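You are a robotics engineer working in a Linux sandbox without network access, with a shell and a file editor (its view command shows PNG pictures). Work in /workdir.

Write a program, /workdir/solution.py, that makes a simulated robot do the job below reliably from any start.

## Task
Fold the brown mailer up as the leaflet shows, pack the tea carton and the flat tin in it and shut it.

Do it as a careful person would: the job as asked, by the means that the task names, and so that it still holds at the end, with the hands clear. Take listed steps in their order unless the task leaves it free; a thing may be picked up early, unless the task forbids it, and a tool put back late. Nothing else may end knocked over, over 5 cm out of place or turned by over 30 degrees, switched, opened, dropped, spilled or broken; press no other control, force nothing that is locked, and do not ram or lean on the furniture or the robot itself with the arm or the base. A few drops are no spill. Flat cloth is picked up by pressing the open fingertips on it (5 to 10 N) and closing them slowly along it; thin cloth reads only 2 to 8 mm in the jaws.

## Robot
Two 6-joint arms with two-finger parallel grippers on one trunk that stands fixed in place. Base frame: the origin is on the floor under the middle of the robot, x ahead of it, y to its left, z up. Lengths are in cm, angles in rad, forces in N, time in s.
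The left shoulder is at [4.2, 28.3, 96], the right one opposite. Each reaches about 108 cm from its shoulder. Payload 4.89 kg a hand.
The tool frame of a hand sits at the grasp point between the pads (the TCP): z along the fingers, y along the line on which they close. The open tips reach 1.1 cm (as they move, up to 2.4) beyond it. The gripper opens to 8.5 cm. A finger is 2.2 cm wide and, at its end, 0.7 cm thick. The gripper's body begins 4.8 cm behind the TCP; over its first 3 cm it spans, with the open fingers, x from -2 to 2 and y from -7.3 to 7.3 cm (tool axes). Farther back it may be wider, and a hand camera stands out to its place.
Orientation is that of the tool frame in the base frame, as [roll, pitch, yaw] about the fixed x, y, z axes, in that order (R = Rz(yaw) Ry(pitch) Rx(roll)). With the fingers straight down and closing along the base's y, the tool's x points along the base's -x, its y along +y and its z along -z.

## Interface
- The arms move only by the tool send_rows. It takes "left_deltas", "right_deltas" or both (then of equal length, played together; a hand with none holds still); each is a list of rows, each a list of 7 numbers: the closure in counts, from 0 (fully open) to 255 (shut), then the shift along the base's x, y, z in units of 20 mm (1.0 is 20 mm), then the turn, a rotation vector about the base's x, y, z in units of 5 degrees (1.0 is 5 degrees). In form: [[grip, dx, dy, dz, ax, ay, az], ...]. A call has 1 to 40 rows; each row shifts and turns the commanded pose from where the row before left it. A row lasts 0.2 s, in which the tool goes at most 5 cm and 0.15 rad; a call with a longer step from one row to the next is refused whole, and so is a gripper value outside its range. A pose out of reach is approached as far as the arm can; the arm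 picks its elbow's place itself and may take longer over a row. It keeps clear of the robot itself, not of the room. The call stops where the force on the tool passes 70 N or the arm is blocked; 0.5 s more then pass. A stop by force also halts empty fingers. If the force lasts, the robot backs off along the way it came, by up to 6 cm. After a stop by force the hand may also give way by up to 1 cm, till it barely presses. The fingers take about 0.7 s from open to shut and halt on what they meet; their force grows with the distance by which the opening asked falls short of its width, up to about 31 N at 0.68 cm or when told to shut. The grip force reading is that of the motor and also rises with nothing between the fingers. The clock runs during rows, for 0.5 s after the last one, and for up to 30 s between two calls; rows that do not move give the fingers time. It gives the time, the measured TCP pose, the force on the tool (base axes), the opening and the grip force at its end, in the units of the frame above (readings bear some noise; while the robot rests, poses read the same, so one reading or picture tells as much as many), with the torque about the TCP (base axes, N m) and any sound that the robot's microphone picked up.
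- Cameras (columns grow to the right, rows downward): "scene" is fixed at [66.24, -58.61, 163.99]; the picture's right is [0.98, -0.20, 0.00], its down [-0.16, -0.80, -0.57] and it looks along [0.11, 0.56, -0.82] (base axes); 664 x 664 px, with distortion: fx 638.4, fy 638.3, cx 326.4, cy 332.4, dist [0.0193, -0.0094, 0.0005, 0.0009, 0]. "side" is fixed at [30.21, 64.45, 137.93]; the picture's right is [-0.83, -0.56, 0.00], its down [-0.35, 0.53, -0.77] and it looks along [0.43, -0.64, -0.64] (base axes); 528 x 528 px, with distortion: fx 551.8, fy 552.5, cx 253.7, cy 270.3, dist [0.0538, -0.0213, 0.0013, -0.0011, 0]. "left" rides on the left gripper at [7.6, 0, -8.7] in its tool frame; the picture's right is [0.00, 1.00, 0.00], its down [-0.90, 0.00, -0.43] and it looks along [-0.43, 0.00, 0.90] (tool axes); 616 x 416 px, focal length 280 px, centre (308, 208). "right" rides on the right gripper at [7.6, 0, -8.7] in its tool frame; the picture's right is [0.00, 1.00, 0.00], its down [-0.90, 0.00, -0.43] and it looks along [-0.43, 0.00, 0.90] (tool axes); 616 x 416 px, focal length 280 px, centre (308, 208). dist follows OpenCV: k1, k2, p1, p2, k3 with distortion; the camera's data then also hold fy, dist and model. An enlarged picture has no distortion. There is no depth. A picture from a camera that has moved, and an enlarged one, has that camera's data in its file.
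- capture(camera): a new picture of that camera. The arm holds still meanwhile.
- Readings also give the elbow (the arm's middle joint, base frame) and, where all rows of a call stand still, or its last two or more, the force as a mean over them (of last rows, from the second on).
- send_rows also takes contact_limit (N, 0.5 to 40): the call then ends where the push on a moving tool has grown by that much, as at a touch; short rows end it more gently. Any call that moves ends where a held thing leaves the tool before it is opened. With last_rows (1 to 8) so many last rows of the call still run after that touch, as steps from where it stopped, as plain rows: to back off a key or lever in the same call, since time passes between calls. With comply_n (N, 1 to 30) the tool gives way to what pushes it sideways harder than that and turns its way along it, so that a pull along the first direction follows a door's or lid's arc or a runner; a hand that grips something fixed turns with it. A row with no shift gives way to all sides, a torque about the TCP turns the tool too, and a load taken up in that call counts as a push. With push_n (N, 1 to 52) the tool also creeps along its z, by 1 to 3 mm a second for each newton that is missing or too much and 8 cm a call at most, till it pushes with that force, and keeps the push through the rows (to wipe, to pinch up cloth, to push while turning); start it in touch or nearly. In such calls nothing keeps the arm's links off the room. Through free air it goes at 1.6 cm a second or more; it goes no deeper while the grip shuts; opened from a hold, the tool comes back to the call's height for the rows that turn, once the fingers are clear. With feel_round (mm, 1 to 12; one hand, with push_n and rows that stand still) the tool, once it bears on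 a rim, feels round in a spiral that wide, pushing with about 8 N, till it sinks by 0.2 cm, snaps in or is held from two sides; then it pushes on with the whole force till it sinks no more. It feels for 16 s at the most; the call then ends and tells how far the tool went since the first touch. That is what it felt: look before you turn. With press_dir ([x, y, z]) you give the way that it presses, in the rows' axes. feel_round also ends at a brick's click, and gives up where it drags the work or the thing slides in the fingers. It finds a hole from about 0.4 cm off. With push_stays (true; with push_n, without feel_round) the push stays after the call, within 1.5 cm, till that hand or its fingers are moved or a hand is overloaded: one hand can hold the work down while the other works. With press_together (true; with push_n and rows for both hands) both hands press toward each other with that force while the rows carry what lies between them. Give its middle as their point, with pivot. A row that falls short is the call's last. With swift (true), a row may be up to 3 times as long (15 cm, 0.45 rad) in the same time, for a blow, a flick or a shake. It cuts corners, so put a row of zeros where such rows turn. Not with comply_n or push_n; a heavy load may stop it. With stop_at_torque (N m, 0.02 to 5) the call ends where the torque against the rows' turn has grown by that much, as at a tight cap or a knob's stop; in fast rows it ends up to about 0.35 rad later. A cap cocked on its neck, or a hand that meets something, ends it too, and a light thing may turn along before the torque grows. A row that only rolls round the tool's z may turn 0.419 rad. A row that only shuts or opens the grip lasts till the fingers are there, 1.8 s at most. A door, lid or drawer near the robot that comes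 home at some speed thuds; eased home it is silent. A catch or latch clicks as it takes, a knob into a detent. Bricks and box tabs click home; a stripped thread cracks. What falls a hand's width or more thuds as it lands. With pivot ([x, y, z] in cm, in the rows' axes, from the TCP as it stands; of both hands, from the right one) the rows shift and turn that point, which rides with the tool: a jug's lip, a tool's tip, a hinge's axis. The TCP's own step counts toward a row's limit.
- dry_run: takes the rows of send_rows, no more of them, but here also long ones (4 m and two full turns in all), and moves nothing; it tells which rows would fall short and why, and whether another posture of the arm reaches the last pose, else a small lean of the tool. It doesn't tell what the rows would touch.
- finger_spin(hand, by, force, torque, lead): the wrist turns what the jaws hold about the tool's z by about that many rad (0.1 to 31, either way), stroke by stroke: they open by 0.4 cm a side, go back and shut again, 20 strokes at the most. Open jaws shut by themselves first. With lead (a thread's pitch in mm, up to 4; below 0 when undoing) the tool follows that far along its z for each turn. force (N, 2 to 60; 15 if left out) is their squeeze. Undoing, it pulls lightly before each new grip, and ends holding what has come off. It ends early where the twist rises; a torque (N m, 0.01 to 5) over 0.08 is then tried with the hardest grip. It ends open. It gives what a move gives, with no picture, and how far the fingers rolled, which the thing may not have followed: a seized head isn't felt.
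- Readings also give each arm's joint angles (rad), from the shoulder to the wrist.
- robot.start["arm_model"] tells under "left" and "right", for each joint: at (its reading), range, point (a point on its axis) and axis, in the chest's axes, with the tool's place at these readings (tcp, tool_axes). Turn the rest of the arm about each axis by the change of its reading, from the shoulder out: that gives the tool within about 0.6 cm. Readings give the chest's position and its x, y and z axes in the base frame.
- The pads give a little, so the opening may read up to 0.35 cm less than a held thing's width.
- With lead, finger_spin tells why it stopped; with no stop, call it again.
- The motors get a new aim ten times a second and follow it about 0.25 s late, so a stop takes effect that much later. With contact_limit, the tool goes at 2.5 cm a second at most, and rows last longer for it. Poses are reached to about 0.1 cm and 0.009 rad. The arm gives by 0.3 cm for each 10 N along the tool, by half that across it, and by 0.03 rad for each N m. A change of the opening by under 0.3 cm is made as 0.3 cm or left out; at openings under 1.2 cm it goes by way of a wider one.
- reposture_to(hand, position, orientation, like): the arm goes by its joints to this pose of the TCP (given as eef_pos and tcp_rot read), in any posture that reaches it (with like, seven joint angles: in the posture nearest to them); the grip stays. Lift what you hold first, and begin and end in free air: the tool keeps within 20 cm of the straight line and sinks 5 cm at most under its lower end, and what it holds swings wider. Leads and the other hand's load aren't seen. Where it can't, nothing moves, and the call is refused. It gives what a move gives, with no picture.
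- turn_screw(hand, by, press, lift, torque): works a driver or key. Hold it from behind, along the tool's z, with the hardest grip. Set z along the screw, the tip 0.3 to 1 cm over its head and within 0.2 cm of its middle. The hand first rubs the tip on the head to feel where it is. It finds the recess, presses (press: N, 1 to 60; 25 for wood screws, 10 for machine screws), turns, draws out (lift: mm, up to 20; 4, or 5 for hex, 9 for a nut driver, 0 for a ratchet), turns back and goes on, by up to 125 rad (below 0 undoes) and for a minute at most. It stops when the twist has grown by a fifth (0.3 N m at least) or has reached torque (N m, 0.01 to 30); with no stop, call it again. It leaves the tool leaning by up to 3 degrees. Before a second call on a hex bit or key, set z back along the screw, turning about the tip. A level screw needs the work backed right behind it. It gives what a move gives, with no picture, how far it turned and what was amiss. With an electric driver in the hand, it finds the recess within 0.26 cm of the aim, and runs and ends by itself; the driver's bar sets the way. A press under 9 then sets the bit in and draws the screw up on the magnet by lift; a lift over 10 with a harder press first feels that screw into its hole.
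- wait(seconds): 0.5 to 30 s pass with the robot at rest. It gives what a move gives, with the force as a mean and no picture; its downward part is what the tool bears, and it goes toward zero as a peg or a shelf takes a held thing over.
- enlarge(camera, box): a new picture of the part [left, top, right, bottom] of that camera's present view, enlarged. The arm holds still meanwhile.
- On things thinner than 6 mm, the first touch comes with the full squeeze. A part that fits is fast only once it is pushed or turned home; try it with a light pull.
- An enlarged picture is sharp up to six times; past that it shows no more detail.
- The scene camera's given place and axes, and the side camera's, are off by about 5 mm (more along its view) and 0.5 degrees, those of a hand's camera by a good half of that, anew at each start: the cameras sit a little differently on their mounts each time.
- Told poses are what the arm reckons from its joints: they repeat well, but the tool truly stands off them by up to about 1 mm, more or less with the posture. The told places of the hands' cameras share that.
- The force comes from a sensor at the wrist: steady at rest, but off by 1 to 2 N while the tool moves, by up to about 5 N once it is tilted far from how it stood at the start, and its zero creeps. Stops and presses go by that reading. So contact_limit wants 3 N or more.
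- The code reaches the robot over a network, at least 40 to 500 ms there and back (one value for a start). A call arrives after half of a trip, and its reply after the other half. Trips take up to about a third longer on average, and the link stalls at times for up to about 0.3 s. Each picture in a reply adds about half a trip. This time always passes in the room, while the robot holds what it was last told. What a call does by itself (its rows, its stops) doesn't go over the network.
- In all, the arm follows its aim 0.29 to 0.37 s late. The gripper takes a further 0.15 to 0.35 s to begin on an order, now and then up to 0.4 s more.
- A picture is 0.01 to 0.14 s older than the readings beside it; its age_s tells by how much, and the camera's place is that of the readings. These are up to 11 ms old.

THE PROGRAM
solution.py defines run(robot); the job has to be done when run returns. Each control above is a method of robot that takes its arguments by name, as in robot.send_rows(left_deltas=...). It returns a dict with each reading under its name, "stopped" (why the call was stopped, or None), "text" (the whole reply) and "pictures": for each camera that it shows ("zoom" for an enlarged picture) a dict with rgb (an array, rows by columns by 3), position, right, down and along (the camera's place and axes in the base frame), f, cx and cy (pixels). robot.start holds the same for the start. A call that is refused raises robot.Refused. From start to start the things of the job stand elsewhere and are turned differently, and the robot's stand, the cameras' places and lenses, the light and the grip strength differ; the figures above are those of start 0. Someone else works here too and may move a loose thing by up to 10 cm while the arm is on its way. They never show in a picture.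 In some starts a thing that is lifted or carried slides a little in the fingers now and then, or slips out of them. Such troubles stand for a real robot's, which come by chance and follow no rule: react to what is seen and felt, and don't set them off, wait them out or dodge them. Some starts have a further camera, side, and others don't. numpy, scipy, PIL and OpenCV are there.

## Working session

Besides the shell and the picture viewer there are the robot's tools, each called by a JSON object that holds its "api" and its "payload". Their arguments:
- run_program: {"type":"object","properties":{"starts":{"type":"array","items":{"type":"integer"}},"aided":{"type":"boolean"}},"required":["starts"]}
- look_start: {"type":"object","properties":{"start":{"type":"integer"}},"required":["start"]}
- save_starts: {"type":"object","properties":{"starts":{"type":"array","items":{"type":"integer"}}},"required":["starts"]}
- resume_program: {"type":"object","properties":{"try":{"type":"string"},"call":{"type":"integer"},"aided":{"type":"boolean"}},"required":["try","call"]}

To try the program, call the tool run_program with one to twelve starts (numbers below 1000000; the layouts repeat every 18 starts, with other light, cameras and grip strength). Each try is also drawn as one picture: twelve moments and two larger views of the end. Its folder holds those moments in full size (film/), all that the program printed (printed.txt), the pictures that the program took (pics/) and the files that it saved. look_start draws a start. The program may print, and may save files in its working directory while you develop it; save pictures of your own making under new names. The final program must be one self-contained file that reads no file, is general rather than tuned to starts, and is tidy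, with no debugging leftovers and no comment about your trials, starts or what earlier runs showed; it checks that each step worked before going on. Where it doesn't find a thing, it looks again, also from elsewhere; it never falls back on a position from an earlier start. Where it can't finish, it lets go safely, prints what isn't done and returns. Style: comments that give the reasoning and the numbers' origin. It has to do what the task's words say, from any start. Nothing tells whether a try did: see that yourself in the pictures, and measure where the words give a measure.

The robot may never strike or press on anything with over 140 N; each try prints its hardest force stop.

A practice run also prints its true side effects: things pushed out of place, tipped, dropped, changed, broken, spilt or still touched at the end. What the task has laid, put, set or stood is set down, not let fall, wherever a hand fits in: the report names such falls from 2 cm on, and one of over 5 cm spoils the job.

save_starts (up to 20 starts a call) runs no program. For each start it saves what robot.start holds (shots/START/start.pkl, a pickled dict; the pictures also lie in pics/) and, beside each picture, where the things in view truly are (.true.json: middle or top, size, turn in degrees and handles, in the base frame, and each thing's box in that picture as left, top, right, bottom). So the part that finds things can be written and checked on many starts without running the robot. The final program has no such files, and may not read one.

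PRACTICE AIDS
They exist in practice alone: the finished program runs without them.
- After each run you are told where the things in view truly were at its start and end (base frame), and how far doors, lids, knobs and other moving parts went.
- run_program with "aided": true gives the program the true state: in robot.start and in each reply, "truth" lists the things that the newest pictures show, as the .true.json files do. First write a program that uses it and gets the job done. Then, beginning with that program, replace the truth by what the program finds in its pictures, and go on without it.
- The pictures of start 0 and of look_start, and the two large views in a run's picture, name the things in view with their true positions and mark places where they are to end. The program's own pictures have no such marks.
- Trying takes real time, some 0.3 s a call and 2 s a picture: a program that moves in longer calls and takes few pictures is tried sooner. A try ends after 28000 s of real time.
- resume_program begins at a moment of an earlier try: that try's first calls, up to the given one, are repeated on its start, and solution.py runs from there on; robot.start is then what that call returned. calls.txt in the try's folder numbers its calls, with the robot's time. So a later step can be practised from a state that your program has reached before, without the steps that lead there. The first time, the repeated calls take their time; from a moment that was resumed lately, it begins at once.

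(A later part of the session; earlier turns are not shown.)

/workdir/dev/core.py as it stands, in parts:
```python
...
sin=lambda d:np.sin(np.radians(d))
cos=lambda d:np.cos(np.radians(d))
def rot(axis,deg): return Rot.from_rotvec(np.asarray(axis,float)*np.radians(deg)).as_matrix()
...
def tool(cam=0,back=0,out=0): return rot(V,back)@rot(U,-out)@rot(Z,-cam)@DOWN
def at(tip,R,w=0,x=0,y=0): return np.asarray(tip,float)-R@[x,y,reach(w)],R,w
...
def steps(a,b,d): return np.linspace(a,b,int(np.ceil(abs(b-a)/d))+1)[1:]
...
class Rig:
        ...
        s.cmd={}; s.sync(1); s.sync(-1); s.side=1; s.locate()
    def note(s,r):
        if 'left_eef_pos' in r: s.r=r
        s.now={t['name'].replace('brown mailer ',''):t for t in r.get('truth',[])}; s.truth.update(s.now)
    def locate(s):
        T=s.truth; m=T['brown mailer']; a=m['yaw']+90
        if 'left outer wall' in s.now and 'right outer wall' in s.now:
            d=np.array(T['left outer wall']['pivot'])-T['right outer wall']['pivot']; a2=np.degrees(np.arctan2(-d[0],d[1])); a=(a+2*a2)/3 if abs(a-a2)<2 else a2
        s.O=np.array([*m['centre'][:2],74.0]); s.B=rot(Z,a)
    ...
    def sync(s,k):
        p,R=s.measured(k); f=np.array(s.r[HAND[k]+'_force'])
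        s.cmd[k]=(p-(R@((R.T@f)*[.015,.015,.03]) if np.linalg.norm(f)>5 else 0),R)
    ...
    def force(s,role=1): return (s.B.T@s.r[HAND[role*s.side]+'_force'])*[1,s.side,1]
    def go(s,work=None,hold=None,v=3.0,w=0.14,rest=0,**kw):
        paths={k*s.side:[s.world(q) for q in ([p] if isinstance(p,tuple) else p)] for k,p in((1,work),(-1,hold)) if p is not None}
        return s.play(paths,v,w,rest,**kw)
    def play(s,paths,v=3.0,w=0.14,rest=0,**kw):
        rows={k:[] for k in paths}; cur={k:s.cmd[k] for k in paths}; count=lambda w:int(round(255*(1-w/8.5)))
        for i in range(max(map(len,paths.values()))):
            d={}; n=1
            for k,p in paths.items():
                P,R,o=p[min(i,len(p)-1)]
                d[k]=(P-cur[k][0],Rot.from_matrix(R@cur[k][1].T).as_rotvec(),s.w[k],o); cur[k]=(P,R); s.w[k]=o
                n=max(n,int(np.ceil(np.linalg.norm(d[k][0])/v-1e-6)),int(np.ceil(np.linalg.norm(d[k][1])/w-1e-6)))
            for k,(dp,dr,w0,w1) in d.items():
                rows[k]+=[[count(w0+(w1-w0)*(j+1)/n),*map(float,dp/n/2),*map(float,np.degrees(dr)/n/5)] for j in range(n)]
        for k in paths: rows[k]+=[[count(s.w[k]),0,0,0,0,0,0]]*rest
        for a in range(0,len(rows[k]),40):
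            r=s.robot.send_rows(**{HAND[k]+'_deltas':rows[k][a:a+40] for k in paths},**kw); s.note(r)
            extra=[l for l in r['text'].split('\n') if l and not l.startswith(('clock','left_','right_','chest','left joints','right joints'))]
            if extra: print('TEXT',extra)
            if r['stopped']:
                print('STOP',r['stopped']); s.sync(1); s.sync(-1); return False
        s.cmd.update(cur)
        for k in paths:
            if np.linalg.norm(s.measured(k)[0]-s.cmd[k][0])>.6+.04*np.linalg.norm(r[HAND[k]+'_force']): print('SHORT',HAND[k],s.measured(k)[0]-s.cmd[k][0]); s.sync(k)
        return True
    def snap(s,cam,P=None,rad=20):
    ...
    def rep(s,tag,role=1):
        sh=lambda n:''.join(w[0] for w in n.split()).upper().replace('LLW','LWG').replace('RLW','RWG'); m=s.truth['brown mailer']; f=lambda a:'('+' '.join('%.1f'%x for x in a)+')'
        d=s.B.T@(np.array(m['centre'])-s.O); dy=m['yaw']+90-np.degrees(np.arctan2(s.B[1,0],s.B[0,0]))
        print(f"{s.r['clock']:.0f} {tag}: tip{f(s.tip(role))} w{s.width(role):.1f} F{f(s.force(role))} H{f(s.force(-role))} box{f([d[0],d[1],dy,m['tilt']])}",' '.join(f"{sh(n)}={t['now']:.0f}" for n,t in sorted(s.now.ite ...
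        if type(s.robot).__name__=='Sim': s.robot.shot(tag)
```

```bash
cd /workdir; for s in 6 4; do head -8 runs/013_start$s/printed.txt | cut -c1-150; done; head -4 runs/013_start11/printed.txt;  head -3 runs/013_start15/printed.txt; head -3 runs/013_start1/printed.txt; ls runs/013_start8/pics; cat runs/013_start8/calls.txt | head -12 | cut -c1-200
```

```text
14 face z=0.05 k=0.6 fz0=1.5: tip(-9.6 4.5 0.3) w4.2 F(-6.6 0.3 2.0) H(-1.1 0.2 16.3) box(0.2 -0.1 -0.0 0.0) 
17     lifted: tip(-6.8 4.4 5.0) w4.0 F(-0.4 -0.2 0.6) H(-1.2 0.3 15.9) box(0.2 -0.1 -1.0 0.0) 
18 rel: tip(-7.8 4.4 6.3) w4.0 F(0.2 -0.6 0.4) H(-0.9 -0.0 15.9) box(0.2 -0.1 -1.0 0.0) 
23 back z=-0.05 k=0.6 fz0=1.6: tip(-12.3 4.4 -0.0) w0.0 F(-8.2 1.3 2.9) H(-0.3 0.5 15.5) box(0.1 -0.0 -0.2 0.0) 
26     lifted: tip(-9.6 4.4 4.5) w0.0 F(-0.7 0.9 0.6) H(-0.0 0.7 15.8) box(0.1 -0.0 -0.2 0.0) 
27 rel: tip(-10.5 4.5 5.9) w0.0 F(-0.2 0.7 0.0) H(0.1 0.2 15.5) box(0.1 -0.0 -0.2 0.0) 
34 x z=-0.05 k=0.6 fz0=3.0: tip(-12.8 4.4 -0.0) w0.0 F(-12.2 2.2 4.6) H(1.8 0.1 15.1) box(0.1 0.1 -0.0 0.0) 
37     lifted: tip(-10.3 4.5 4.7) w0.0 F(-11.5 3.5 5.5) H(2.7 -0.9 13.9) box(0.5 -0.0 -1.0 0.0) FW=49
12 face z=0.05 k=0.6 fz0=1.8: tip(-9.5 4.5 0.4) w4.2 F(-8.0 1.5 4.1) H(-0.3 -0.6 16.3) box(0.1 -0.1 0.0 0.0) 
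16     lifted: tip(-6.8 4.6 4.9) w4.0 F(0.2 0.2 -0.1) H(0.4 0.0 15.9) box(0.3 -0.0 -1.0 0.0) 
16 rel: tip(-7.8 4.5 6.3) w4.0 F(0.2 -0.0 -0.8) H(0.2 -0.0 15.9) box(0.3 -0.0 -1.0 0.0) 
20 back z=-0.05 k=0.6 fz0=4.2: tip(-12.3 4.5 0.0) w0.0 F(-12.6 1.9 9.1) H(1.5 0.4 14.9) box(0.0 0.0 -0.0 0.0) 
23     lifted: tip(-9.5 4.5 4.5) w0.0 F(-0.5 0.0 -0.5) H(1.8 0.9 14.9) box(0.3 0.0 -1.0 0.0) 
24 rel: tip(-10.5 4.5 5.9) w0.0 F(-0.1 0.2 0.1) H(1.6 1.1 14.6) box(0.3 0.0 -1.0 0.0) 
30 x z=-0.05 k=0.6 fz0=5.8: tip(-12.6 4.5 0.1) w0.0 F(-13.1 1.2 9.0) H(2.9 -0.1 13.3) box(0.2 -0.0 -1.2 0.0) 
33     lifted: tip(-9.9 4.5 4.5) w0.0 F(0.3 0.1 0.0) H(2.5 -0.2 13.3) box(0.4 0.0 -1.2 0.0) 
12 back z=0.10 k=0.4 fz0=0.1: tip(-12.3 4.5 0.2) w0.0 F(-2.0 -0.1 2.8) H(-4.5 1.0 18.0) box(0.0 0.0 -0.2 0.0) 
14     lifted: tip(-12.1 4.5 1.1) w0.0 F(-0.2 0.0 0.0) H(-4.4 0.9 18.4) box(0.0 0.0 -0.2 0.0) 
18 back z=0.00 k=0.4 fz0=0.5: tip(-12.3 4.5 -0.1) w0.0 F(-3.9 0.7 0.9) H(-3.6 0.7 17.7) box(0.0 0.0 -0.2 0.0) 
19     lifted: tip(-12.1 4.5 0.9) w0.0 F(-0.1 0.0 -0.1) H(-3.4 1.4 18.1) box(0.1 0.1 -0.2 0.0) 
13 face z=0.20 k=0.4 fz0=-0.1: tip(-9.4 4.5 0.6) w4.0 F(0.3 -0.1 0.8) H(-2.6 -1.1 14.7) box(0.0 0.0 0.1 0.0) 
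15     lifted: tip(-9.3 4.5 1.5) w4.0 F(0.0 0.4 0.3) H(-2.5 -1.4 14.9) box(0.0 0.0 0.1 0.0) 
18 face z=0.10 k=0.4 fz0=0.1: tip(-9.4 4.4 0.6) w4.1 F(-2.0 -0.2 2.8) H(-2.3 -1.4 14.7) box(0.0 0.0 0.1 0.0) 
13 x z=0.10 k=0.4 fz0=0.4: tip(-12.7 4.5 0.1) w0.0 F(-7.1 1.1 0.8) H(0.4 -1.5 16.9) box(0.1 -0.1 -1.0 0.0) 
15     lifted: tip(-12.3 4.5 1.1) w0.0 F(0.6 0.0 0.3) H(0.5 -1.9 16.6) box(0.2 -0.0 -1.0 0.0) 
18 x z=0.00 k=0.4 fz0=0.8: tip(-12.7 4.5 0.0) w0.0 F(-8.2 0.8 2.2) H(1.8 -1.0 15.2) box(0.1 0.0 -0.2 0.0) 
000_left.json
000_left.png
000_right.json
000_right.png
000_scene.json
000_scene.png
000_side.json
000_side.png
011_zoom.json
011_zoom.png
019_zoom.json
019_zoom.png
027_zoom.json
027_zoom.png
1 2.6 s send_rows
2 7.1 s send_rows
3 8.6 s send_rows
4 10.4 s send_rows
5 11.8 s send_rows
6 13.2 s send_rows
7 16.3 s send_rows
8 17.4 s send_rows
9 17.6 s enlarge
10 19.2 s send_rows
11 20.5 s send_rows
12 22.1 s send_rows
```

```bash
cd /workdir/dev; python - <<'E'
s=open('core.py').read()
s=s.replace("""            if extra: print('TEXT',extra)
            if r['stopped']:
                print('STOP',r['stopped']); s.sync(1); s.sync(-1); return False
""","""            if r['stopped']:
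                s.log('STOP',r['stopped']); s.sync(1); s.sync(-1)
                if 'left the tool' in r['stopped']: return s.play({k:p[-1:] for k,p in paths.items()},v,w,rest,**kw)
                return False
            if extra: s.log('TEXT',extra)
""")
s=s.replace("print('SHORT'","s.log('SHORT'").replace("        print(f\"{s.r['clock']","        s.log(f\"{s.r['clock']")
s=s.replace("    def note(s,r):","""    def log(s,*a):
        if type(s.robot).__name__=='Sim': print(*a)
        else:
            with open('log.txt','a') as f: print(*a,file=f)
    def note(s,r):""")
open('core.py','w').write(s)
E
cat > lay.py <<'E'
LAY=[(70.8,-8.4),(55.7,5.3),(38.3,-9.6),(37.3,-9.6),(54.2,1.5),(37.6,-1),(55,-3.1),(37.8,2.3),(59.3,-.6),(34.8,-1.6),(44.9,-6.5),(58.9,-9.8),(34.8,2.5),(37.8,-13.1),(60.4,-.8),(60.3,-3),(35,-14.7),(39.4,-8.7)]
def lay(g): return int(np.argmin(np.linalg.norm(np.array(LAY)-g.O[:2],axis=1)))
E
cat > e9.py <<'E'
def lift(g,tag,H,d,r,kind,N,w=3,top=35):
    """H hinge point, d unit direction from the edge to the hinge"""
    H=np.array(H,float); ax=np.cross(Z,d); base=tool(cam=90) if abs(d[0])>.5 else tool(cam=0); sg=np.sign(base[:,1]@d)
    lean=np.degrees(np.arcsin(.5/w)) if kind=='face' else 0; R=rot(ax,-lean)@base
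    def P(a,r,z):
        p=H-d*r*cos(a)+Z*(r*sin(a)+z)
        return at(p+Z*.75*sin(lean),R,w,0,-sg*w/2) if kind=='face' else at(p,R,0,0,sg*.75)
    g.go([P(0,r+.8,9),P(0,r+.8,.6)],v=4); f0=g.force(); g.go(P(0,r+.8,-.2),v=.5,rest=2); fz=(g.force()-f0)[2]; z=-.2+max(0,fz-.5)/30
    k=N*.04; g.go([P(0,r+.8,z),P(0,r-k,z)],v=.6)
    for i in range(4):
        f=-(g.force()-f0)@d
        if f>N-1.5: break
        k+=(N-f)*.05; g.go(P(0,r-k,z),v=.5)
    g.rep(f'{tag} {kind} N={N} fz={fz:.1f} z={z:.2f} k={k:.2f}')
    g.go([P(a,r-k,z) for a in steps(0,14,4)],v=.5); g.rep('   14')
    g.go([P(a,r-k,z) for a in steps(14,top,5)],v=.8); g.rep('   top')
    g.go([P(top,r+1.5,z),P(top,r+1.5,z+5)],v=2); g.rep('   set')
def run(robot):
    g=Rig(robot); n=lay(g); kind,N={1:('face',11),4:('face',16),6:('back',16),8:('back',11),10:('face',21),14:('back',21)}[n]
    Rh=tool(cam=-90,out=-25); PH=lambda u,v,z:at((u,v,z),Rh,8.5,1.1)
    g.go(at((-12,5,16),tool(cam=90)),v=4.5); g.go(hold=[PH(0,-2,14),PH(0,-2,1.2)],v=4.5); g.go(hold=PH(0,-2,-1.0),v=.7)
    g.locate(); lift(g,'front',(-5.55,6,0),U,6.25,kind,N,8.5 if n==4 else 3)
    g.locate(); lift(g,'wing',(5.53,9.6,0),-U,15.8,kind,N*.35,top=25)
    for side in(1,-1):
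        g.go(at((0,22,18),tool()),PH(0,-2,5),v=4.5); g.side=side
        if side<0: g.go(hold=PH(0,-2,16),work=at((0,22,18),tool()),v=4.5)
        g.locate(); g.go(hold=[PH(0,10,6),PH(0,10,1)],v=4.5); g.go(hold=PH(0,10,-.7),v=.7)
        lift(g,'inner',(0,15.4,0),-V,6.6,kind,round(N*(.7 if side>0 else .45)))
    g.go(hold=PH(0,10,5))
E
python go.py lay.py,e9.py 'run(sim)' n=4 view='-60,25,25' cols=4 2>&1 | tail -30;  python go.py lay.py,e9.py 'run(sim)' n=14 view='-60,25,25' cols=4 2>&1 | tail -30
```

```text
12 front face N=16 fz=3.8 z=-0.09 k=0.64: tip(-7.3 6.0 0.2) w8.6 F(-21.6 2.9 1.0) H(5.5 3.2 45.2) box(0.1 -0.1 -0.7 0.0) 
13    14: tip(-7.1 6.0 1.6) w8.6 F(-21.0 2.6 1.2) H(5.4 1.9 44.9) box(0.2 -0.1 -0.9 0.0) FW=12
15    top: tip(-6.2 6.0 3.7) w8.6 F(-18.8 1.4 8.5) H(4.1 1.3 44.8) box(0.2 -0.1 -0.9 0.0) FW=33
16    set: tip(-7.7 6.0 9.7) w8.5 F(0.0 0.0 -0.0) H(2.8 0.9 44.7) box(0.2 -0.1 -0.9 0.0) FW=13
22 wing face N=5.6 fz=6.0 z=-0.02 k=0.22: tip(20.0 9.7 0.4) w3.1 F(19.7 6.1 -0.1) H(-3.0 -0.7 44.3) box(-0.1 -0.0 0.3 0.0) FW=13
24    14: tip(19.4 9.7 4.2) w3.0 F(11.1 5.5 2.3) H(-2.1 -0.6 44.4) box(-0.1 -0.0 0.4 0.0) BW=2 FW=13 L=19
25    top: tip(18.2 9.6 7.0) w2.9 F(4.2 2.5 0.7) H(-1.5 -0.5 44.4) box(-0.1 -0.0 0.3 0.0) BW=8 FW=13 L=27
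27    set: tip(19.7 9.6 12.7) w2.9 F(0.0 0.0 -0.0) H(-1.0 -0.4 44.4) box(-0.1 -0.0 0.3 0.0) FW=13 L=8
37 inner face N=11 fz=6.0 z=-0.02 k=0.44: tip(0.0 20.4 0.4) w3.1 F(-0.1 16.5 0.0) H(0.0 -0.5 33.5) box(0.0 -0.1 0.0 0.1) FW=13 L=8
38    14: tip(-0.0 20.2 2.0) w3.1 F(-0.1 15.0 2.5) H(0.0 -1.1 33.3) box(0.0 -0.1 0.0 0.1) FW=13 LIW=7 LWT=7 L=8
39    top: tip(-0.0 19.2 4.1) w3.0 F(-0.1 10.3 5.5) H(0.0 -1.2 33.3) box(0.0 -0.1 0.0 0.2) FW=13 LIW=29 LWT=8 L=8
41    set: tip(-0.0 20.6 10.0) w2.9 F(0.0 0.0 -0.0) H(0.0 -0.7 33.4) box(0.0 -0.1 0.0 0.2) FW=13 LIW=11 L=8
51 inner face N=7 fz=6.0 z=-0.02 k=0.28: tip(-0.0 20.5 0.4) w3.0 F(-0.1 12.4 -0.0) H(-0.0 2.1 34.0) box(0.0 0.0 -0.0 0.1) FW=13 LIW=11 L=8
53    14: tip(-0.0 20.3 2.0) w3.0 F(-0.1 11.4 1.6) H(-0.0 0.8 33.7) box(0.0 0.0 -0.0 0.1) FW=13 LIW=11 L=8 RIW=7 RWT=7
54    top: tip(-0.0 19.2 4.1) w3.0 F(-0.1 8.0 3.7) H(-0.0 0.1 33.6) box(0.0 0.0 -0.0 0.1) FW=13 LIW=11 L=8 RIW=25 RWT=12
56    set: tip(-0.0 20.6 10.0) w2.9 F(0.0 -0.0 -0.0) H(-0.0 0.0 33.6) box(0.0 0.0 -0.0 0.1) FW=13 LIW=11 L=8 RIW=8 RWT=2
real 11 s, sim 56 s, max force 51
12 front back N=21 fz=6.5 z=0.00 k=0.84: tip(-12.1 6.1 0.0) w0.0 F(-22.4 4.0 0.5) H(5.7 3.1 45.2) box(0.1 -0.1 -0.7 0.0) 
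13    14: tip(-11.9 6.0 1.3) w0.0 F(-21.3 2.7 1.0) H(5.2 2.0 44.9) box(0.2 -0.1 -0.8 0.0) FW=12
15    top: tip(-11.1 6.0 3.4) w0.0 F(-21.3 1.5 9.4) H(4.2 1.3 44.8) box(0.2 -0.1 -0.9 0.0) FW=32
16    set: tip(-12.6 6.0 9.4) w0.0 F(0.0 0.0 -0.0) H(2.9 0.9 44.7) box(0.2 -0.1 -0.9 0.0) FW=12
  !! ARMS t=17.9 ('left reach', array([ 0.41,  1.38,  0.04,  1.43,  1.57, -1.79]))
  !! ARMS t=17.9 ('left limit 2', array([ 0.41,  1.38,  0.04,  1.43,  1.57, -1.79]))
22 wing back N=7.35 fz=6.5 z=0.00 k=0.29: tip(22.1 9.7 0.0) w0.0 F(18.8 5.5 0.6) H(-2.1 -0.5 44.4) box(-0.1 -0.0 0.3 0.0) FW=12
24    14: tip(21.5 9.7 3.8) w0.0 F(12.3 5.3 2.2) H(-1.6 -0.5 44.4) box(-0.1 -0.0 0.3 0.0) BW=4 FW=12 L=15
25    top: tip(20.4 9.6 6.6) w0.0 F(4.2 2.5 0.6) H(-1.2 -0.4 44.4) box(-0.1 -0.0 0.3 0.0) BW=8 FW=12 L=26
27    set: tip(22.0 9.6 12.3) w0.0 F(0.0 0.0 -0.0) H(-0.8 -0.3 44.4) box(-0.1 -0.0 0.3 0.0) FW=12 L=7
37 inner back N=15 fz=6.5 z=0.00 k=0.60: tip(0.0 22.4 0.0) w0.0 F(-0.1 16.1 0.4) H(0.0 -0.6 33.5) box(0.0 -0.1 0.0 0.1) FW=12 L=7
38    14: tip(0.0 22.2 1.5) w0.0 F(-0.1 15.6 2.1) H(0.0 -1.2 33.3) box(0.0 -0.1 0.0 0.1) FW=12 LIW=7 LWT=7 L=7
39    top: tip(-0.0 21.3 3.7) w0.0 F(-0.1 13.1 6.9) H(0.0 -1.4 33.2) box(0.0 -0.1 0.0 0.1) FW=12 LIW=29 LWT=7 L=7
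41    set: tip(0.0 22.8 9.6) w0.0 F(0.0 0.0 -0.0) H(0.0 -0.8 33.4) box(0.0 -0.1 0.0 0.2) FW=12 LIW=10 L=7
52 inner back N=9 fz=6.5 z=0.00 k=0.36: tip(-0.0 22.5 0.0) w0.0 F(-0.0 8.1 0.2) H(-0.0 2.5 34.1) box(0.0 0.0 -0.0 0.1) FW=12 LIW=10 L=7
53    14: tip(0.0 22.3 1.5) w0.0 F(-0.1 8.5 0.6) H(-0.0 1.2 33.8) box(0.0 0.0 -0.0 0.1) FW=12 LIW=10 L=7 RIW=7 RWT=7
54    top: tip(-0.0 21.4 3.7) w0.0 F(-0.1 8.9 3.8) H(-0.0 0.3 33.6) box(0.0 0.0 -0.0 0.0) FW=12 LIW=10 L=7 RIW=20 RWT=16
56    set: tip(0.0 22.8 9.6) w0.0 F(0.0 -0.0 -0.0) H(-0.0 0.2 33.6) box(0.0 0.0 -0.0 0.1) FW=12 LIW=10 L=7 RIW=5 RWT=4
real 11 s, sim 57 s, max force 51
```

```bash
cd /workdir/dev; sed -i "/lift(g,'wing'/d" e9.py; cat core.py lay.py e9.py > ../solution.py
```

```text
(no output)
```

{"api": "run_program", "payload": {"starts": [1,4,6,8,10,14], "aided": true}}

```text
start 1: the program ran to its end; ended at 51 s after 30 calls; force stops 0; side effects: none; picture: runs/014_start1/film.png
truly, at the start (base frame, cm): brown mailer middle [55.7, 5.3, 74.1], turned -104.0 degrees; tea carton middle [60.6, 34.9, 75.0], turned 41.0 degrees; brown mailer inside top [56.0, 5.2, 74.3], turned -104.0 degrees; flat tin middle [60.0, -30.8, 74.9], turned 139.0 degrees; brown mailer right back ear middle [61.2, -7.6, 74.1], turned to 0.0 degrees (shut 90.0, open 0.0); brown mailer right inner wall middle [51.0, -13.2, 74.1], turned to 0.0 degrees (shut 90.0, open 0.0); brown mailer right wall top middle [51.8, -9.9, 74.1], turned to 0.0 degrees (shut 90.0, open 0.0); brown mailer right outer wall middle [52.7, -6.5, 74.1], turned to -0.0 degrees (shut 90.0, open 0.0); brown mailer right lid wing middle [69.9, -8.8, 74.1], turned to 0.0 degrees (shut 90.0, open 0.0); brown mailer back wall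 middle [64.1, 3.2, 74.1], turned to -0.0 degrees (shut 90.0, open 0.0); brown mailer right front ear middle [44.6, -3.4, 74.1], turned to -0.0 degrees (shut 90.0, open 0.0); brown mailer left inner wall middle [60.3, 23.9, 74.1], turned to 0.0 degrees (shut 90.0, open 0.0); brown mailer lid middle [72.4, 1.1, 74.1], turned to -0.0 degrees (shut 90.0, open 0.0); brown mailer left wall top middle [59.5, 20.6, 74.1], turned to 0.0 degrees (shut 90.0, open 0.0); brown mailer left front ear middle [50.1, 18.3, 74.1], turned to -0.0 degrees (shut 90.0, open 0.0); brown mailer left outer wall middle [58.6, 17.2, 74.1], turned to -0.0 degrees (shut 90.0, open 0.0)
truly, at the end (base frame, cm): brown mailer middle [55.7, 4.6, 74.2], turned -105.0 degrees; tea carton middle [60.6, 34.9, 75.0], turned 41.0 degrees; brown mailer inside top [56.1, 4.5, 74.3], turned -105.0 degrees; flat tin middle [60.0, -30.8, 74.9], turned 139.0 degrees; brown mailer right outer wall middle [52.6, -7.2, 74.2], turned to -0.0 degrees (shut 90.0, open 0.0); brown mailer right wall top middle [51.7, -10.6, 74.2], turned to 0.1 degrees (shut 90.0, open 0.0); brown mailer right back ear middle [61.1, -8.4, 74.2], turned to 0.0 degrees (shut 90.0, open 0.0); brown mailer right inner wall middle [50.8, -13.9, 74.4], turned to 4.0 degrees (shut 90.0, open 0.0); brown mailer right front ear middle [44.6, -4.0, 74.2], turned to 0.0 degrees (shut 90.0, open 0.0); brown mailer front wall middle [47.3, 6.8, 74.2], turned to 0.1 degrees (shut 90.0, open 0.0); brown mailer back wall middle [64.1, 2.4, 74.2], turned to -0.0 degrees (shut 90.0, open 0.0); brown mailer right lid wing middle [69.8, -9.7, 74.2], turned to 0.0 degrees (shut 90.0, open 0.0); brown mailer lid middle [72.4, 0.2, 74.2], turned to -0.0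 degrees (shut 90.0, open 0.0); brown mailer left outer wall middle [58.8, 16.5, 74.2], turned to 0.0 degrees (shut 90.0, open 0.0); brown mailer left back ear middle [66.8, 13.3, 74.2], turned to 0.0 degrees (shut 90.0, open 0.0); brown mailer left front ear middle [50.3, 17.6, 74.2], turned to 0.0 degrees (shut 90.0, open 0.0)
truly, parts that move: brown mailer right back ear turns from 90 (shut) to 0 (open) degrees: 0 at the start, 0 to 0 on the way, 0 at the end; brown mailer right inner wall turns from 90 (shut) to 0 (open) degrees: 0 at the start, 0 to 21.4 on the way, 4 at the end; brown mailer right wall top turns from 90 (shut) to 0 (open) degrees: 0 at the start, 0 to 14.5 on the way, 0.1 at the end; brown mailer right outer wall turns from 90 (shut) to 0 (open) degrees: -0 at the start, -0 to -0 on the way, -0 at the end; brown mailer right lid wing turns from 90 (shut) to 0 (open) degrees: 0 at the start, 0 to 0 on the way, 0 at the end; brown mailer back wall turns from 90 (shut) to 0 (open) degrees: -0 at the start, -0 to -0 on the way, -0 at the end; brown mailer right front ear turns from 90 (shut) to 0 (open) degrees: -0 at the start, -0 to -0 on the way, 0 at the end; brown mailer left inner wall turns from 90 (shut) to 0 (open) degrees: 0 at the start, 0 to 20.5 on the way, 3.5 at the end

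start 4: the program ran to its end; ended at 58 s after 34 calls; force stops 0; side effects: none; picture: runs/014_start4/film.png
truly, at the start (base frame, cm): brown mailer middle [54.2, 1.5, 74.1], turned -108.0 degrees; tea carton middle [56.0, 32.1, 75.0], turned -52.0 degrees; brown mailer inside top [54.5, 1.4, 74.3], turned -108.0 degrees; flat tin middle [56.4, -32.9, 74.9], turned -126.0 degrees; brown mailer right lid wing middle [67.4, -13.6, 74.1], turned to 0.0 degrees (shut 90.0, open 0.0); brown mailer left inner wall middle [60.1, 19.7, 74.1], turned to 0.0 degrees (shut 90.0, open 0.0); brown mailer right back ear middle [58.8, -11.8, 74.1], turned to 0.0 degrees (shut 90.0, open 0.0); brown mailer left wall top middle [59.1, 16.4, 74.1], turned to 0.0 degrees (shut 90.0, open 0.0); brown mailer left front ear middle [49.5, 14.8, 74.1], turned to -0.0 degrees (shut 90.0, open 0.0); brown mailer left outer wall middle [58.0, 13.1, 74.1], turned to -0.0 degrees (shut 90.0, open 0.0); brown mailer lid middle [70.6, -3.9, 74.1], turned to -0.0 degrees (shut 90.0, open 0.0); brown mailer tuck flap middle [78.3, -6.4, 74.1], turned to -0.0 degrees (shut 90.0, open 0.0); brown mailer right inner wall middle [48.2, -16.7, 74.1], turned to 0.0 degrees (shut 90.0, open 0.0); brown mailer right wall top middle [49.3, -13.5, 74.1], turned to 0.0 degrees (shut 90.0, open 0.0); brown mailer right outer wall middle [50.4, -10.2, 74.1], turned to -0.0 degrees (shut 90.0, open 0.0); brown mailer back wall middle [62.5, -1.2, 74.1], turned to -0.0 degrees (shut 90.0, open 0.0)
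truly, at the end (base frame, cm): brown mailer middle [54.8, 0.4, 74.2], turned -110.0 degrees; tea carton middle [56.0, 32.1, 75.0], turned -52.0 degrees; brown mailer inside top [55.1, 0.3, 74.3], turned -110.0 degrees; flat tin middle [56.4, -32.9, 74.9], turned -126.0 degrees; brown mailer right outer wall middle [50.5, -11.0, 74.1], turned to -0.0 degrees (shut 90.0, open 0.0); brown mailer right wall top middle [49.3, -14.3, 74.2], turned to 0.1 degrees (shut 90.0, open 0.0); brown mailer right front ear middle [42.8, -7.1, 74.3], turned to 0.1 degrees (shut 90.0, open 0.0); brown mailer right inner wall middle [48.1, -17.5, 74.3], turned to 3.0 degrees (shut 90.0, open 0.0); brown mailer right back ear middle [58.9, -13.0, 74.2], turned to 0.0 degrees (shut 90.0, open 0.0); brown mailer front wall middle [46.6, 3.5, 74.3], turned to 3.5 degrees (shut 90.0, open 0.0); brown mailer back wall middle [62.9, -2.6, 74.2], turned to 0.0 degrees (shut 90.0, open 0.0); brown mailer right lid wing middle [67.4, -15.2, 74.2], turned to 0.0 degrees (shut 90.0, open 0.0); brown mailer lid middle [70.9, -5.6, 74.2], turned to -0.0 degrees (shut 90.0, open 0.0); brown mailer left outer wall middle [59.0, 11.9, 74.1], turned to -0.0 degrees (shut 90.0, open 0.0); brown mailer left front ear middle [50.6, 13.9, 74.3], turned to 0.0 degrees (shut 90.0, open 0.0); brown mailer left back ear middle [66.7, 7.9, 74.2], turned to 0.0 degrees (shut 90.0, open 0.0)
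truly, parts that move: brown mailer right lid wing turns from 90 (shut) to 0 (open) degrees: 0 at the start, 0 to 0 on the way, 0 at the end; brown mailer left inner wall turns from 90 (shut) to 0 (open) degrees: 0 at the start, -0.1 to 20.8 on the way, 3.8 at the end; brown mailer right back ear turns from 90 (shut) to 0 (open) degrees: 0 at the start, 0 to 0 on the way, 0 at the end; brown mailer left wall top turns from 90 (shut) to 0 (open) degrees: 0 at the start, 0 to 14.4 on the way, 0.1 at the end; brown mailer left front ear turns from 90 (shut) to 0 (open) degrees: -0 at the start, -0 to -0 on the way, 0 at the end; brown mailer left outer wall turns from 90 (shut) to 0 (open) degrees: -0 at the start, -0 to 0.1 on the way, -0 at the end; brown mailer lid turns from 90 (shut) to 0 (open) degrees: -0 at the start, -0 to -0 on the way, -0 at the end; brown mailer tuck flap turns from 90 (shut) to 0 (open) degrees: -0 at the start, -0 to -0 on the way, -0 at the end

start 6: the program ran to its end; ended at 68 s after 37 calls; force stops 0; side effects: none; picture: runs/014_start6/film.png
truly, at the start (base frame, cm): brown mailer middle [55.0, -3.1, 74.1], turned -74.0 degrees; tea carton middle [54.0, 31.9, 75.0], turned -70.0 degrees; brown mailer inside top [55.4, -3.0, 74.3], turned -74.0 degrees; flat tin middle [55.7, -34.0, 74.9], turned 18.0 degrees; brown mailer right inner wall middle [60.3, -21.5, 74.1], turned to 0.0 degrees (shut 90.0, open 0.0); brown mailer right wall top middle [59.4, -18.2, 74.1], turned to 0.0 degrees (shut 90.0, open 0.0); brown mailer right outer wall middle [58.4, -14.9, 74.1], turned to -0.0 degrees (shut 90.0, open 0.0); brown mailer left lid wing middle [68.7, 11.5, 74.1], turned to 0.0 degrees (shut 90.0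, open 0.0); brown mailer right front ear middle [49.9, -16.3, 74.1], turned to -0.0 degrees (shut 90.0, open 0.0); brown mailer left back ear middle [60.1, 10.0, 74.1], turned to 0.0 degrees (shut 90.0, open 0.0); brown mailer right back ear middle [66.3, -11.5, 74.1], turned to 0.0 degrees (shut 90.0, open 0.0); brown mailer left inner wall middle [49.7, 15.3, 74.1], turned to 0.0 degrees (shut 90.0, open 0.0); brown mailer left wall top middle [50.6, 12.0, 74.1], turned to 0.0 degrees (shut 90.0, open 0.0); brown mailer left outer wall middle [51.6, 8.6, 74.1], turned to -0.0 degrees (shut 90.0, open 0.0); brown mailer lid middle [71.6, 1.7, 74.1], turned to -0.0 degrees (shut 90.0, open 0.0); brown mailer tuck flap middle [79.4, 3.9, 74.1], turned to -0.0 degrees (shut 90.0, open 0.0)
truly, at the end (base frame, cm): brown mailer middle [56.1, -3.9, 74.2], turned -77.0 degrees; tea carton middle [54.0, 31.9, 75.0], turned -70.0 degrees; brown mailer inside top [56.5, -3.8, 74.3], turned -77.0 degrees; flat tin middle [55.7, -34.0, 74.9], turned 18.0 degrees; brown mailer right outer wall middle [58.9, -15.8, 74.1], turned to -0.0 degrees (shut 90.0, open 0.0); brown mailer right wall top middle [59.7, -19.2, 74.2], turned to 0.1 degrees (shut 90.0, open 0.0); brown mailer right front ear middle [50.3, -16.7, 74.4], turned to 0.1 degrees (shut 90.0, open 0.0); brown mailer right inner wall middle [60.5, -22.5, 74.4], turned to 3.6 degrees (shut 90.0, open 0.0); brown mailer right back ear middle [67.0, -12.8, 74.2], turned to 0.0 degrees (shut 90.0, open 0.0); brown mailer front wall middle [47.7, -5.8, 74.5], turned to 5.6 degrees (shut 90.0, open 0.0); brown mailer back wall middle [64.6, -1.9, 74.2], turned to 0.0 degrees (shut 90.0, open 0.0); brown mailer right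 lid wing middle [75.2, -9.9, 74.2], turned to 0.0 degrees (shut 90.0, open 0.0); brown mailer lid middle [72.9, 0.0, 74.2], turned to -0.0 degrees (shut 90.0, open 0.0); brown mailer left outer wall middle [53.3, 8.1, 74.2], turned to 0.0 degrees (shut 90.0, open 0.0); brown mailer left front ear middle [45.2, 5.1, 74.4], turned to 0.0 degrees (shut 90.0, open 0.0); brown mailer left back ear middle [61.9, 9.0, 74.2], turned to 0.0 degrees (shut 90.0, open 0.0)
truly, parts that move: brown mailer right inner wall turns from 90 (shut) to 0 (open) degrees: 0 at the start, -0.1 to 20.1 on the way, 3.6 at the end; brown mailer right wall top turns from 90 (shut) to 0 (open) degrees: 0 at the start, 0 to 14.5 on the way, 0.1 at the end; brown mailer right outer wall turns from 90 (shut) to 0 (open) degrees: -0 at the start, -0 to 0.1 on the way, -0 at the end; brown mailer left lid wing turns from 90 (shut) to 0 (open) degrees: 0 at the start, 0 to 0 on the way, 0 at the end; brown mailer right front ear turns from 90 (shut) to 0 (open) degrees: -0 at the start, -0 to 0.1 on the way, 0.1 at the end; brown mailer left back ear turns from 90 (shut) to 0 (open) degrees: 0 at the start, 0 to 0 on the way, 0 at the end; brown mailer right back ear turns from 90 (shut) to 0 (open) degrees: 0 at the start, 0 to 0 on the way, 0 at the end; brown mailer left inner wall turns from 90 (shut) to 0 (open) degrees: 0 at the start, 0 to 20.1 on the way, 3.7 at the end

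start 8: the program ran to its end; ended at 60 s after 31 calls; force stops 0; side effects: none; picture: runs/014_start8/film.png
truly, at the start (base frame, cm): brown mailer middle [59.3, -0.6, 74.1], turned -69.0 degrees; tea carton middle [58.1, 31.5, 75.0], turned -64.0 degrees; brown mailer inside top [59.7, -0.5, 74.3], turned -69.0 degrees; flat tin middle [62.0, -36.5, 74.9], turned 155.0 degrees; brown mailer right front ear middle [55.4, -14.2, 74.1], turned to -0.0 degrees (shut 90.0, open 0.0); brown mailer left inner wall middle [52.3, 17.2, 74.1], turned to 0.0 degrees (shut 90.0, open 0.0); brown mailer left wall top middle [53.5, 14.0, 74.1], turned to 0.0 degrees (shut 90.0, open 0.0); brown mailer left outer wall middle [54.8, 10.8, 74.1], turned to -0.0 degrees (shut 90.0, open 0.0); brown mailer left back ear middle [63.2, 12.9, 74.1], turned to 0.0 degrees (shut 90.0, open 0.0); brown mailer right wall top middle [65.0, -15.3, 74.1], turned to 0.0 degrees (shut 90.0, open 0.0); brown mailer right outer wall middle [63.8, -12.0, 74.1], turned to -0.0 degrees (shut 90.0, open 0.0); brown mailer left front ear middle [47.2, 6.7, 74.1], turned to -0.0 degrees (shut 90.0, open 0.0); brown mailer right inner wall middle [66.3, -18.4, 74.1], turned to 0.0 degrees (shut 90.0, open 0.0); brown mailer front wall middle [51.2, -3.8, 74.1], turned to 0.0 degrees (shut 90.0, open 0.0); brown mailer left lid wing middle [71.6, 15.3, 74.1], turned to 0.0 degrees (shut 90.0, open 0.0); brown mailer back wall middle [67.4, 2.6, 74.1], turned to -0.0 degrees (shut 90.0, open 0.0)
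truly, at the end (base frame, cm): brown mailer middle [60.0, -1.3, 74.1], turned -70.0 degrees; tea carton middle [68.0, 29.8, 75.0], turned -63.0 degrees; brown mailer inside top [60.4, -1.2, 74.3], turned -70.0 degrees; flat tin middle [62.0, -36.5, 74.9], turned 155.0 degrees; brown mailer right outer wall middle [64.2, -12.8, 74.1], turned to -0.0 degrees (shut 90.0, open 0.0); brown mailer right wall top middle [65.4, -16.1, 74.2], turned to 1.8 degrees (shut 90.0, open 0.0); brown mailer right front ear middle [55.8, -14.7, 74.3], turned to 0.0 degrees (shut 90.0, open 0.0); brown mailer right inner wall middle [66.5, -19.3, 74.3], turned to 0.9 degrees (shut 90.0, open 0.0); brown mailer right back ear middle [71.9, -8.9, 74.2], turned to 0.0 degrees (shut 90.0, open 0.0); brown mailer front wall middle [51.8, -4.3, 74.3], turned to 3.3 degrees (shut 90.0, open 0.0); brown mailer back wall middle [68.2, 1.7, 74.2], turned to 0.0 degrees (shut 90.0, open 0.0); brown mailer right lid wing middle [79.7, -5.1, 74.2], turned to 0.0 degrees (shut 90.0, open 0.0); brown mailer lid middle [76.2, 4.6, 74.2], turned to -0.0 degrees (shut 90.0, open 0.0); brown mailer left outer wall middle [55.8, 10.2, 74.2], turned to 0.0 degrees (shut 90.0, open 0.0); brown mailer left front ear middle [48.1, 6.3, 74.3], turned to 0.0 degrees (shut 90.0, open 0.0); brown mailer left back ear middle [64.2, 12.1, 74.2], turned to 0.0 degrees (shut 90.0, open 0.0)
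truly, parts that move: brown mailer right front ear turns from 90 (shut) to 0 (open) degrees: -0 at the start, -0 to -0 on the way, 0 at the end; brown mailer left inner wall turns from 90 (shut) to 0 (open) degrees: 0 at the start, 0 to 19.8 on the way, 3.4 at the end; brown mailer left wall top turns from 90 (shut) to 0 (open) degrees: 0 at the start, 0 to 14.8 on the way, 0.1 at the end; brown mailer left outer wall turns from 90 (shut) to 0 (open) degrees: -0 at the start, -0 to 0.1 on the way, 0 at the end; brown mailer left back ear turns from 90 (shut) to 0 (open) degrees: 0 at the start, 0 to 0 on the way, 0 at the end; brown mailer right wall top turns from 90 (shut) to 0 (open) degrees: 0 at the start, 0 to 17.7 on the way, 1.8 at the end; brown mailer right outer wall turns from 90 (shut) to 0 (open) degrees: -0 at the start, -0 to 0.1 on the way, -0 at the end; brown mailer left front ear turns from 90 (shut) to 0 (open) degrees: -0 at the start, -0 to -0 on the way, 0 at the end

start 10: the program ran to its end; ended at 56 s after 34 calls; force stops 0; side effects: none; picture: runs/014_start10/film.png
truly, at the start (base frame, cm): brown mailer middle [44.9, -6.5, 74.1], turned -63.0 degrees; tea carton middle [42.6, 29.5, 75.0], turned -48.0 degrees; brown mailer inside top [45.3, -6.4, 74.3], turned -63.0 degrees; flat tin middle [47.2, -34.6, 74.9], turned -121.0 degrees; brown mailer left lid wing middle [55.7, 10.4, 74.1], turned to 0.0 degrees (shut 90.0, open 0.0); brown mailer left back ear middle [47.5, 7.3, 74.1], turned to 0.0 degrees (shut 90.0, open 0.0); brown mailer lid middle [60.3, 1.2, 74.1], turned to -0.0 degrees (shut 90.0, open 0.0); brown mailer tuck flap middle [67.6, 4.9, 74.1], turned to -0.0 degrees (shut 90.0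, open 0.0); brown mailer left wall top middle [37.8, 7.5, 74.1], turned to 0.0 degrees (shut 90.0, open 0.0); brown mailer left inner wall middle [36.3, 10.6, 74.1], turned to 0.0 degrees (shut 90.0, open 0.0); brown mailer left outer wall middle [39.4, 4.4, 74.1], turned to -0.0 degrees (shut 90.0, open 0.0); brown mailer back wall middle [52.7, -2.6, 74.1], turned to -0.0 degrees (shut 90.0, open 0.0); brown mailer right inner wall middle [53.6, -23.7, 74.1], turned to 0.0 degrees (shut 90.0, open 0.0); brown mailer right wall top middle [52.0, -20.6, 74.1], turned to 0.0 degrees (shut 90.0, open 0.0); brown mailer right back ear middle [57.6, -12.7, 74.1], turned to 0.0 degrees (shut 90.0, open 0.0); brown mailer right outer wall middle [50.5, -17.5, 74.1], turned to -0.0 degrees (shut 90.0, open 0.0)
truly, at the end (base frame, cm): brown mailer middle [46.8, -6.9, 74.2], turned -67.0 degrees; tea carton middle [42.6, 29.5, 75.0], turned -48.0 degrees; brown mailer inside top [47.1, -6.7, 74.3], turned -67.0 degrees; flat tin middle [47.2, -34.6, 74.9], turned -121.0 degrees; brown mailer right outer wall middle [51.5, -18.1, 74.2], turned to -0.0 degrees (shut 90.0, open 0.0); brown mailer right wall top middle [52.9, -21.3, 74.2], turned to 0.1 degrees (shut 90.0, open 0.0); brown mailer right inner wall middle [54.2, -24.5, 74.3], turned to 3.4 degrees (shut 90.0, open 0.0); brown mailer right back ear middle [59.0, -13.8, 74.2], turned to 0.0 degrees (shut 90.0, open 0.0); brown mailer right front ear middle [43.2, -20.5, 74.2], turned to 0.1 degrees (shut 90.0, open 0.0); brown mailer back wall middle [54.8, -3.5, 74.2], turned to 0.0 degrees (shut 90.0, open 0.0); brown mailer front wall middle [38.8, -10.2, 74.2], turned to 0.0 degrees (shut 90.0, open 0.0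); brown mailer right lid wing middle [66.7, -9.6, 74.2], turned to 0.0 degrees (shut 90.0, open 0.0); brown mailer lid middle [62.6, -0.1, 74.2], turned to -0.0 degrees (shut 90.0, open 0.0); brown mailer left outer wall middle [42.0, 4.4, 74.2], turned to 0.0 degrees (shut 90.0, open 0.0); brown mailer left back ear middle [50.3, 6.8, 74.2], turned to 0.1 degrees (shut 90.0, open 0.0); brown mailer left front ear middle [34.5, 0.1, 74.2], turned to 0.1 degrees (shut 90.0, open 0.0)
truly, parts that move: brown mailer left lid wing turns from 90 (shut) to 0 (open) degrees: 0 at the start, 0 to 0 on the way, 0 at the end; brown mailer left back ear turns from 90 (shut) to 0 (open) degrees: 0 at the start, 0 to 0.1 on the way, 0.1 at the end; brown mailer lid turns from 90 (shut) to 0 (open) degrees: -0 at the start, -0 to -0 on the way, -0 at the end; brown mailer tuck flap turns from 90 (shut) to 0 (open) degrees: -0 at the start, -0 to -0 on the way, -0 at the end; brown mailer left wall top turns from 90 (shut) to 0 (open) degrees: 0 at the start, 0 to 13.4 on the way, 0.1 at the end; brown mailer left inner wall turns from 90 (shut) to 0 (open) degrees: 0 at the start, -0.1 to 20.8 on the way, 3.8 at the end; brown mailer left outer wall turns from 90 (shut) to 0 (open) degrees: -0 at the start, -0 to 0.2 on the way, 0 at the end; brown mailer back wall turns from 90 (shut) to 0 (open) degrees: -0 at the start, -0 to -0 on the way, 0 at the end

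start 14: the program ran to its end; ended at 71 s after 34 calls; force stops 0; side effects: none; picture: runs/014_start14/film.png
truly, at the start (base frame, cm): brown mailer middle [60.4, -0.8, 74.1], turned -125.0 degrees; tea carton middle [62.3, 36.8, 75.0], turned -163.0 degrees; brown mailer inside top [60.8, -1.0, 74.3], turned -125.0 degrees; flat tin middle [63.2, -33.3, 74.9], turned 107.0 degrees; brown mailer right lid wing middle [68.7, -19.1, 74.1], turned to 0.0 degrees (shut 90.0, open 0.0); brown mailer right back ear middle [61.0, -14.8, 74.1], turned to 0.0 degrees (shut 90.0, open 0.0); brown mailer left front ear middle [59.9, 13.3, 74.1], turned to -0.0 degrees (shut 90.0, open 0.0); brown mailer right inner wall middle [49.4, -16.4, 74.1], turned to 0.0 degrees (shut 90.0, open 0.0); brown mailer right wall top middle [51.4, -13.6, 74.1], turned to 0.0 degrees (shut 90.0, open 0.0); brown mailer left inner wall middle [71.5, 14.9, 74.1], turned to 0.0 degrees (shut 90.0, open 0.0); brown mailer right outer wall middle [53.4, -10.8, 74.1], turned to -0.0 degrees (shut 90.0, open 0.0); brown mailer left wall top middle [69.5, 12.1, 74.1], turned to 0.0 degrees (shut 90.0, open 0.0); brown mailer lid middle [74.5, -10.7, 74.1], turned to -0.0 degrees (shut 90.0, open 0.0); brown mailer left outer wall middle [67.5, 9.3, 74.1], turned to -0.0 degrees (shut 90.0, open 0.0); brown mailer back wall middle [67.6, -5.8, 74.1], turned to -0.0 degrees (shut 90.0, open 0.0); brown mailer tuck flap middle [81.2, -15.4, 74.1], turned to -0.0 degrees (shut 90.0, open 0.0)
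truly, at the end (base frame, cm): brown mailer middle [61.5, -2.4, 74.2], turned -129.0 degrees; tea carton middle [62.3, 36.8, 75.0], turned -163.0 degrees; brown mailer inside top [61.8, -2.6, 74.3], turned -129.0 degrees; flat tin middle [63.2, -33.3, 74.9], turned 107.0 degrees; brown mailer right outer wall middle [53.7, -11.9, 74.1], turned to -0.0 degrees (shut 90.0, open 0.0); brown mailer right wall top middle [51.5, -14.5, 74.2], turned to 0.1 degrees (shut 90.0, open 0.0); brown mailer right inner wall middle [49.3, -17.2, 74.4], turned to 3.7 degrees (shut 90.0, open 0.0); brown mailer right front ear middle [47.7, -5.6, 74.2], turned to 0.1 degrees (shut 90.0, open 0.0); brown mailer right back ear middle [61.0, -16.5, 74.2], turned to 0.0 degrees (shut 90.0, open 0.0); brown mailer front wall middle [54.7, 3.1, 74.2], turned to 0.0 degrees (shut 90.0, open 0.0); brown mailer back wall middle [68.2, -7.9, 74.2], turned to 0.0 degrees (shut 90.0, open 0.0); brown mailer right lid wing middle [68.3, -21.2, 74.2], turned to 0.0 degrees (shut 90.0, open 0.0); brown mailer lid middle [74.8, -13.3, 74.2], turned to -0.0 degrees (shut 90.0, open 0.0); brown mailer left outer wall middle [69.2, 7.1, 74.2], turned to 0.0 degrees (shut 90.0, open 0.0); brown mailer left front ear middle [61.9, 11.7, 74.2], turned to 0.0 degrees (shut 90.0, open 0.0); brown mailer left back ear middle [75.2, 0.9, 74.2], turned to 0.1 degrees (shut 90.0, open 0.0)
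truly, parts that move: brown mailer right lid wing turns from 90 (shut) to 0 (open) degrees: 0 at the start, 0 to 0 on the way, 0 at the end; brown mailer right back ear turns from 90 (shut) to 0 (open) degrees: 0 at the start, 0 to 0 on the way, 0 at the end; brown mailer left front ear turns from 90 (shut) to 0 (open) degrees: -0 at the start, -0 to -0 on the way, 0 at the end; brown mailer right inner wall turns from 90 (shut) to 0 (open) degrees: 0 at the start, 0 to 20 on the way, 3.7 at the end; brown mailer right wall top turns from 90 (shut) to 0 (open) degrees: 0 at the start, 0 to 14.9 on the way, 0.1 at the end; brown mailer left inner wall turns from 90 (shut) to 0 (open) degrees: 0 at the start, -0.1 to 21.6 on the way, 4.7 at the end; brown mailer right outer wall turns from 90 (shut) to 0 (open) degrees: -0 at the start, -0 to 0.1 on the way, -0 at the end; brown mailer left wall top turns from 90 (shut) to 0 (open) degrees: 0 at the start, 0 to 13.4 on the way, 0.1 at the end
```

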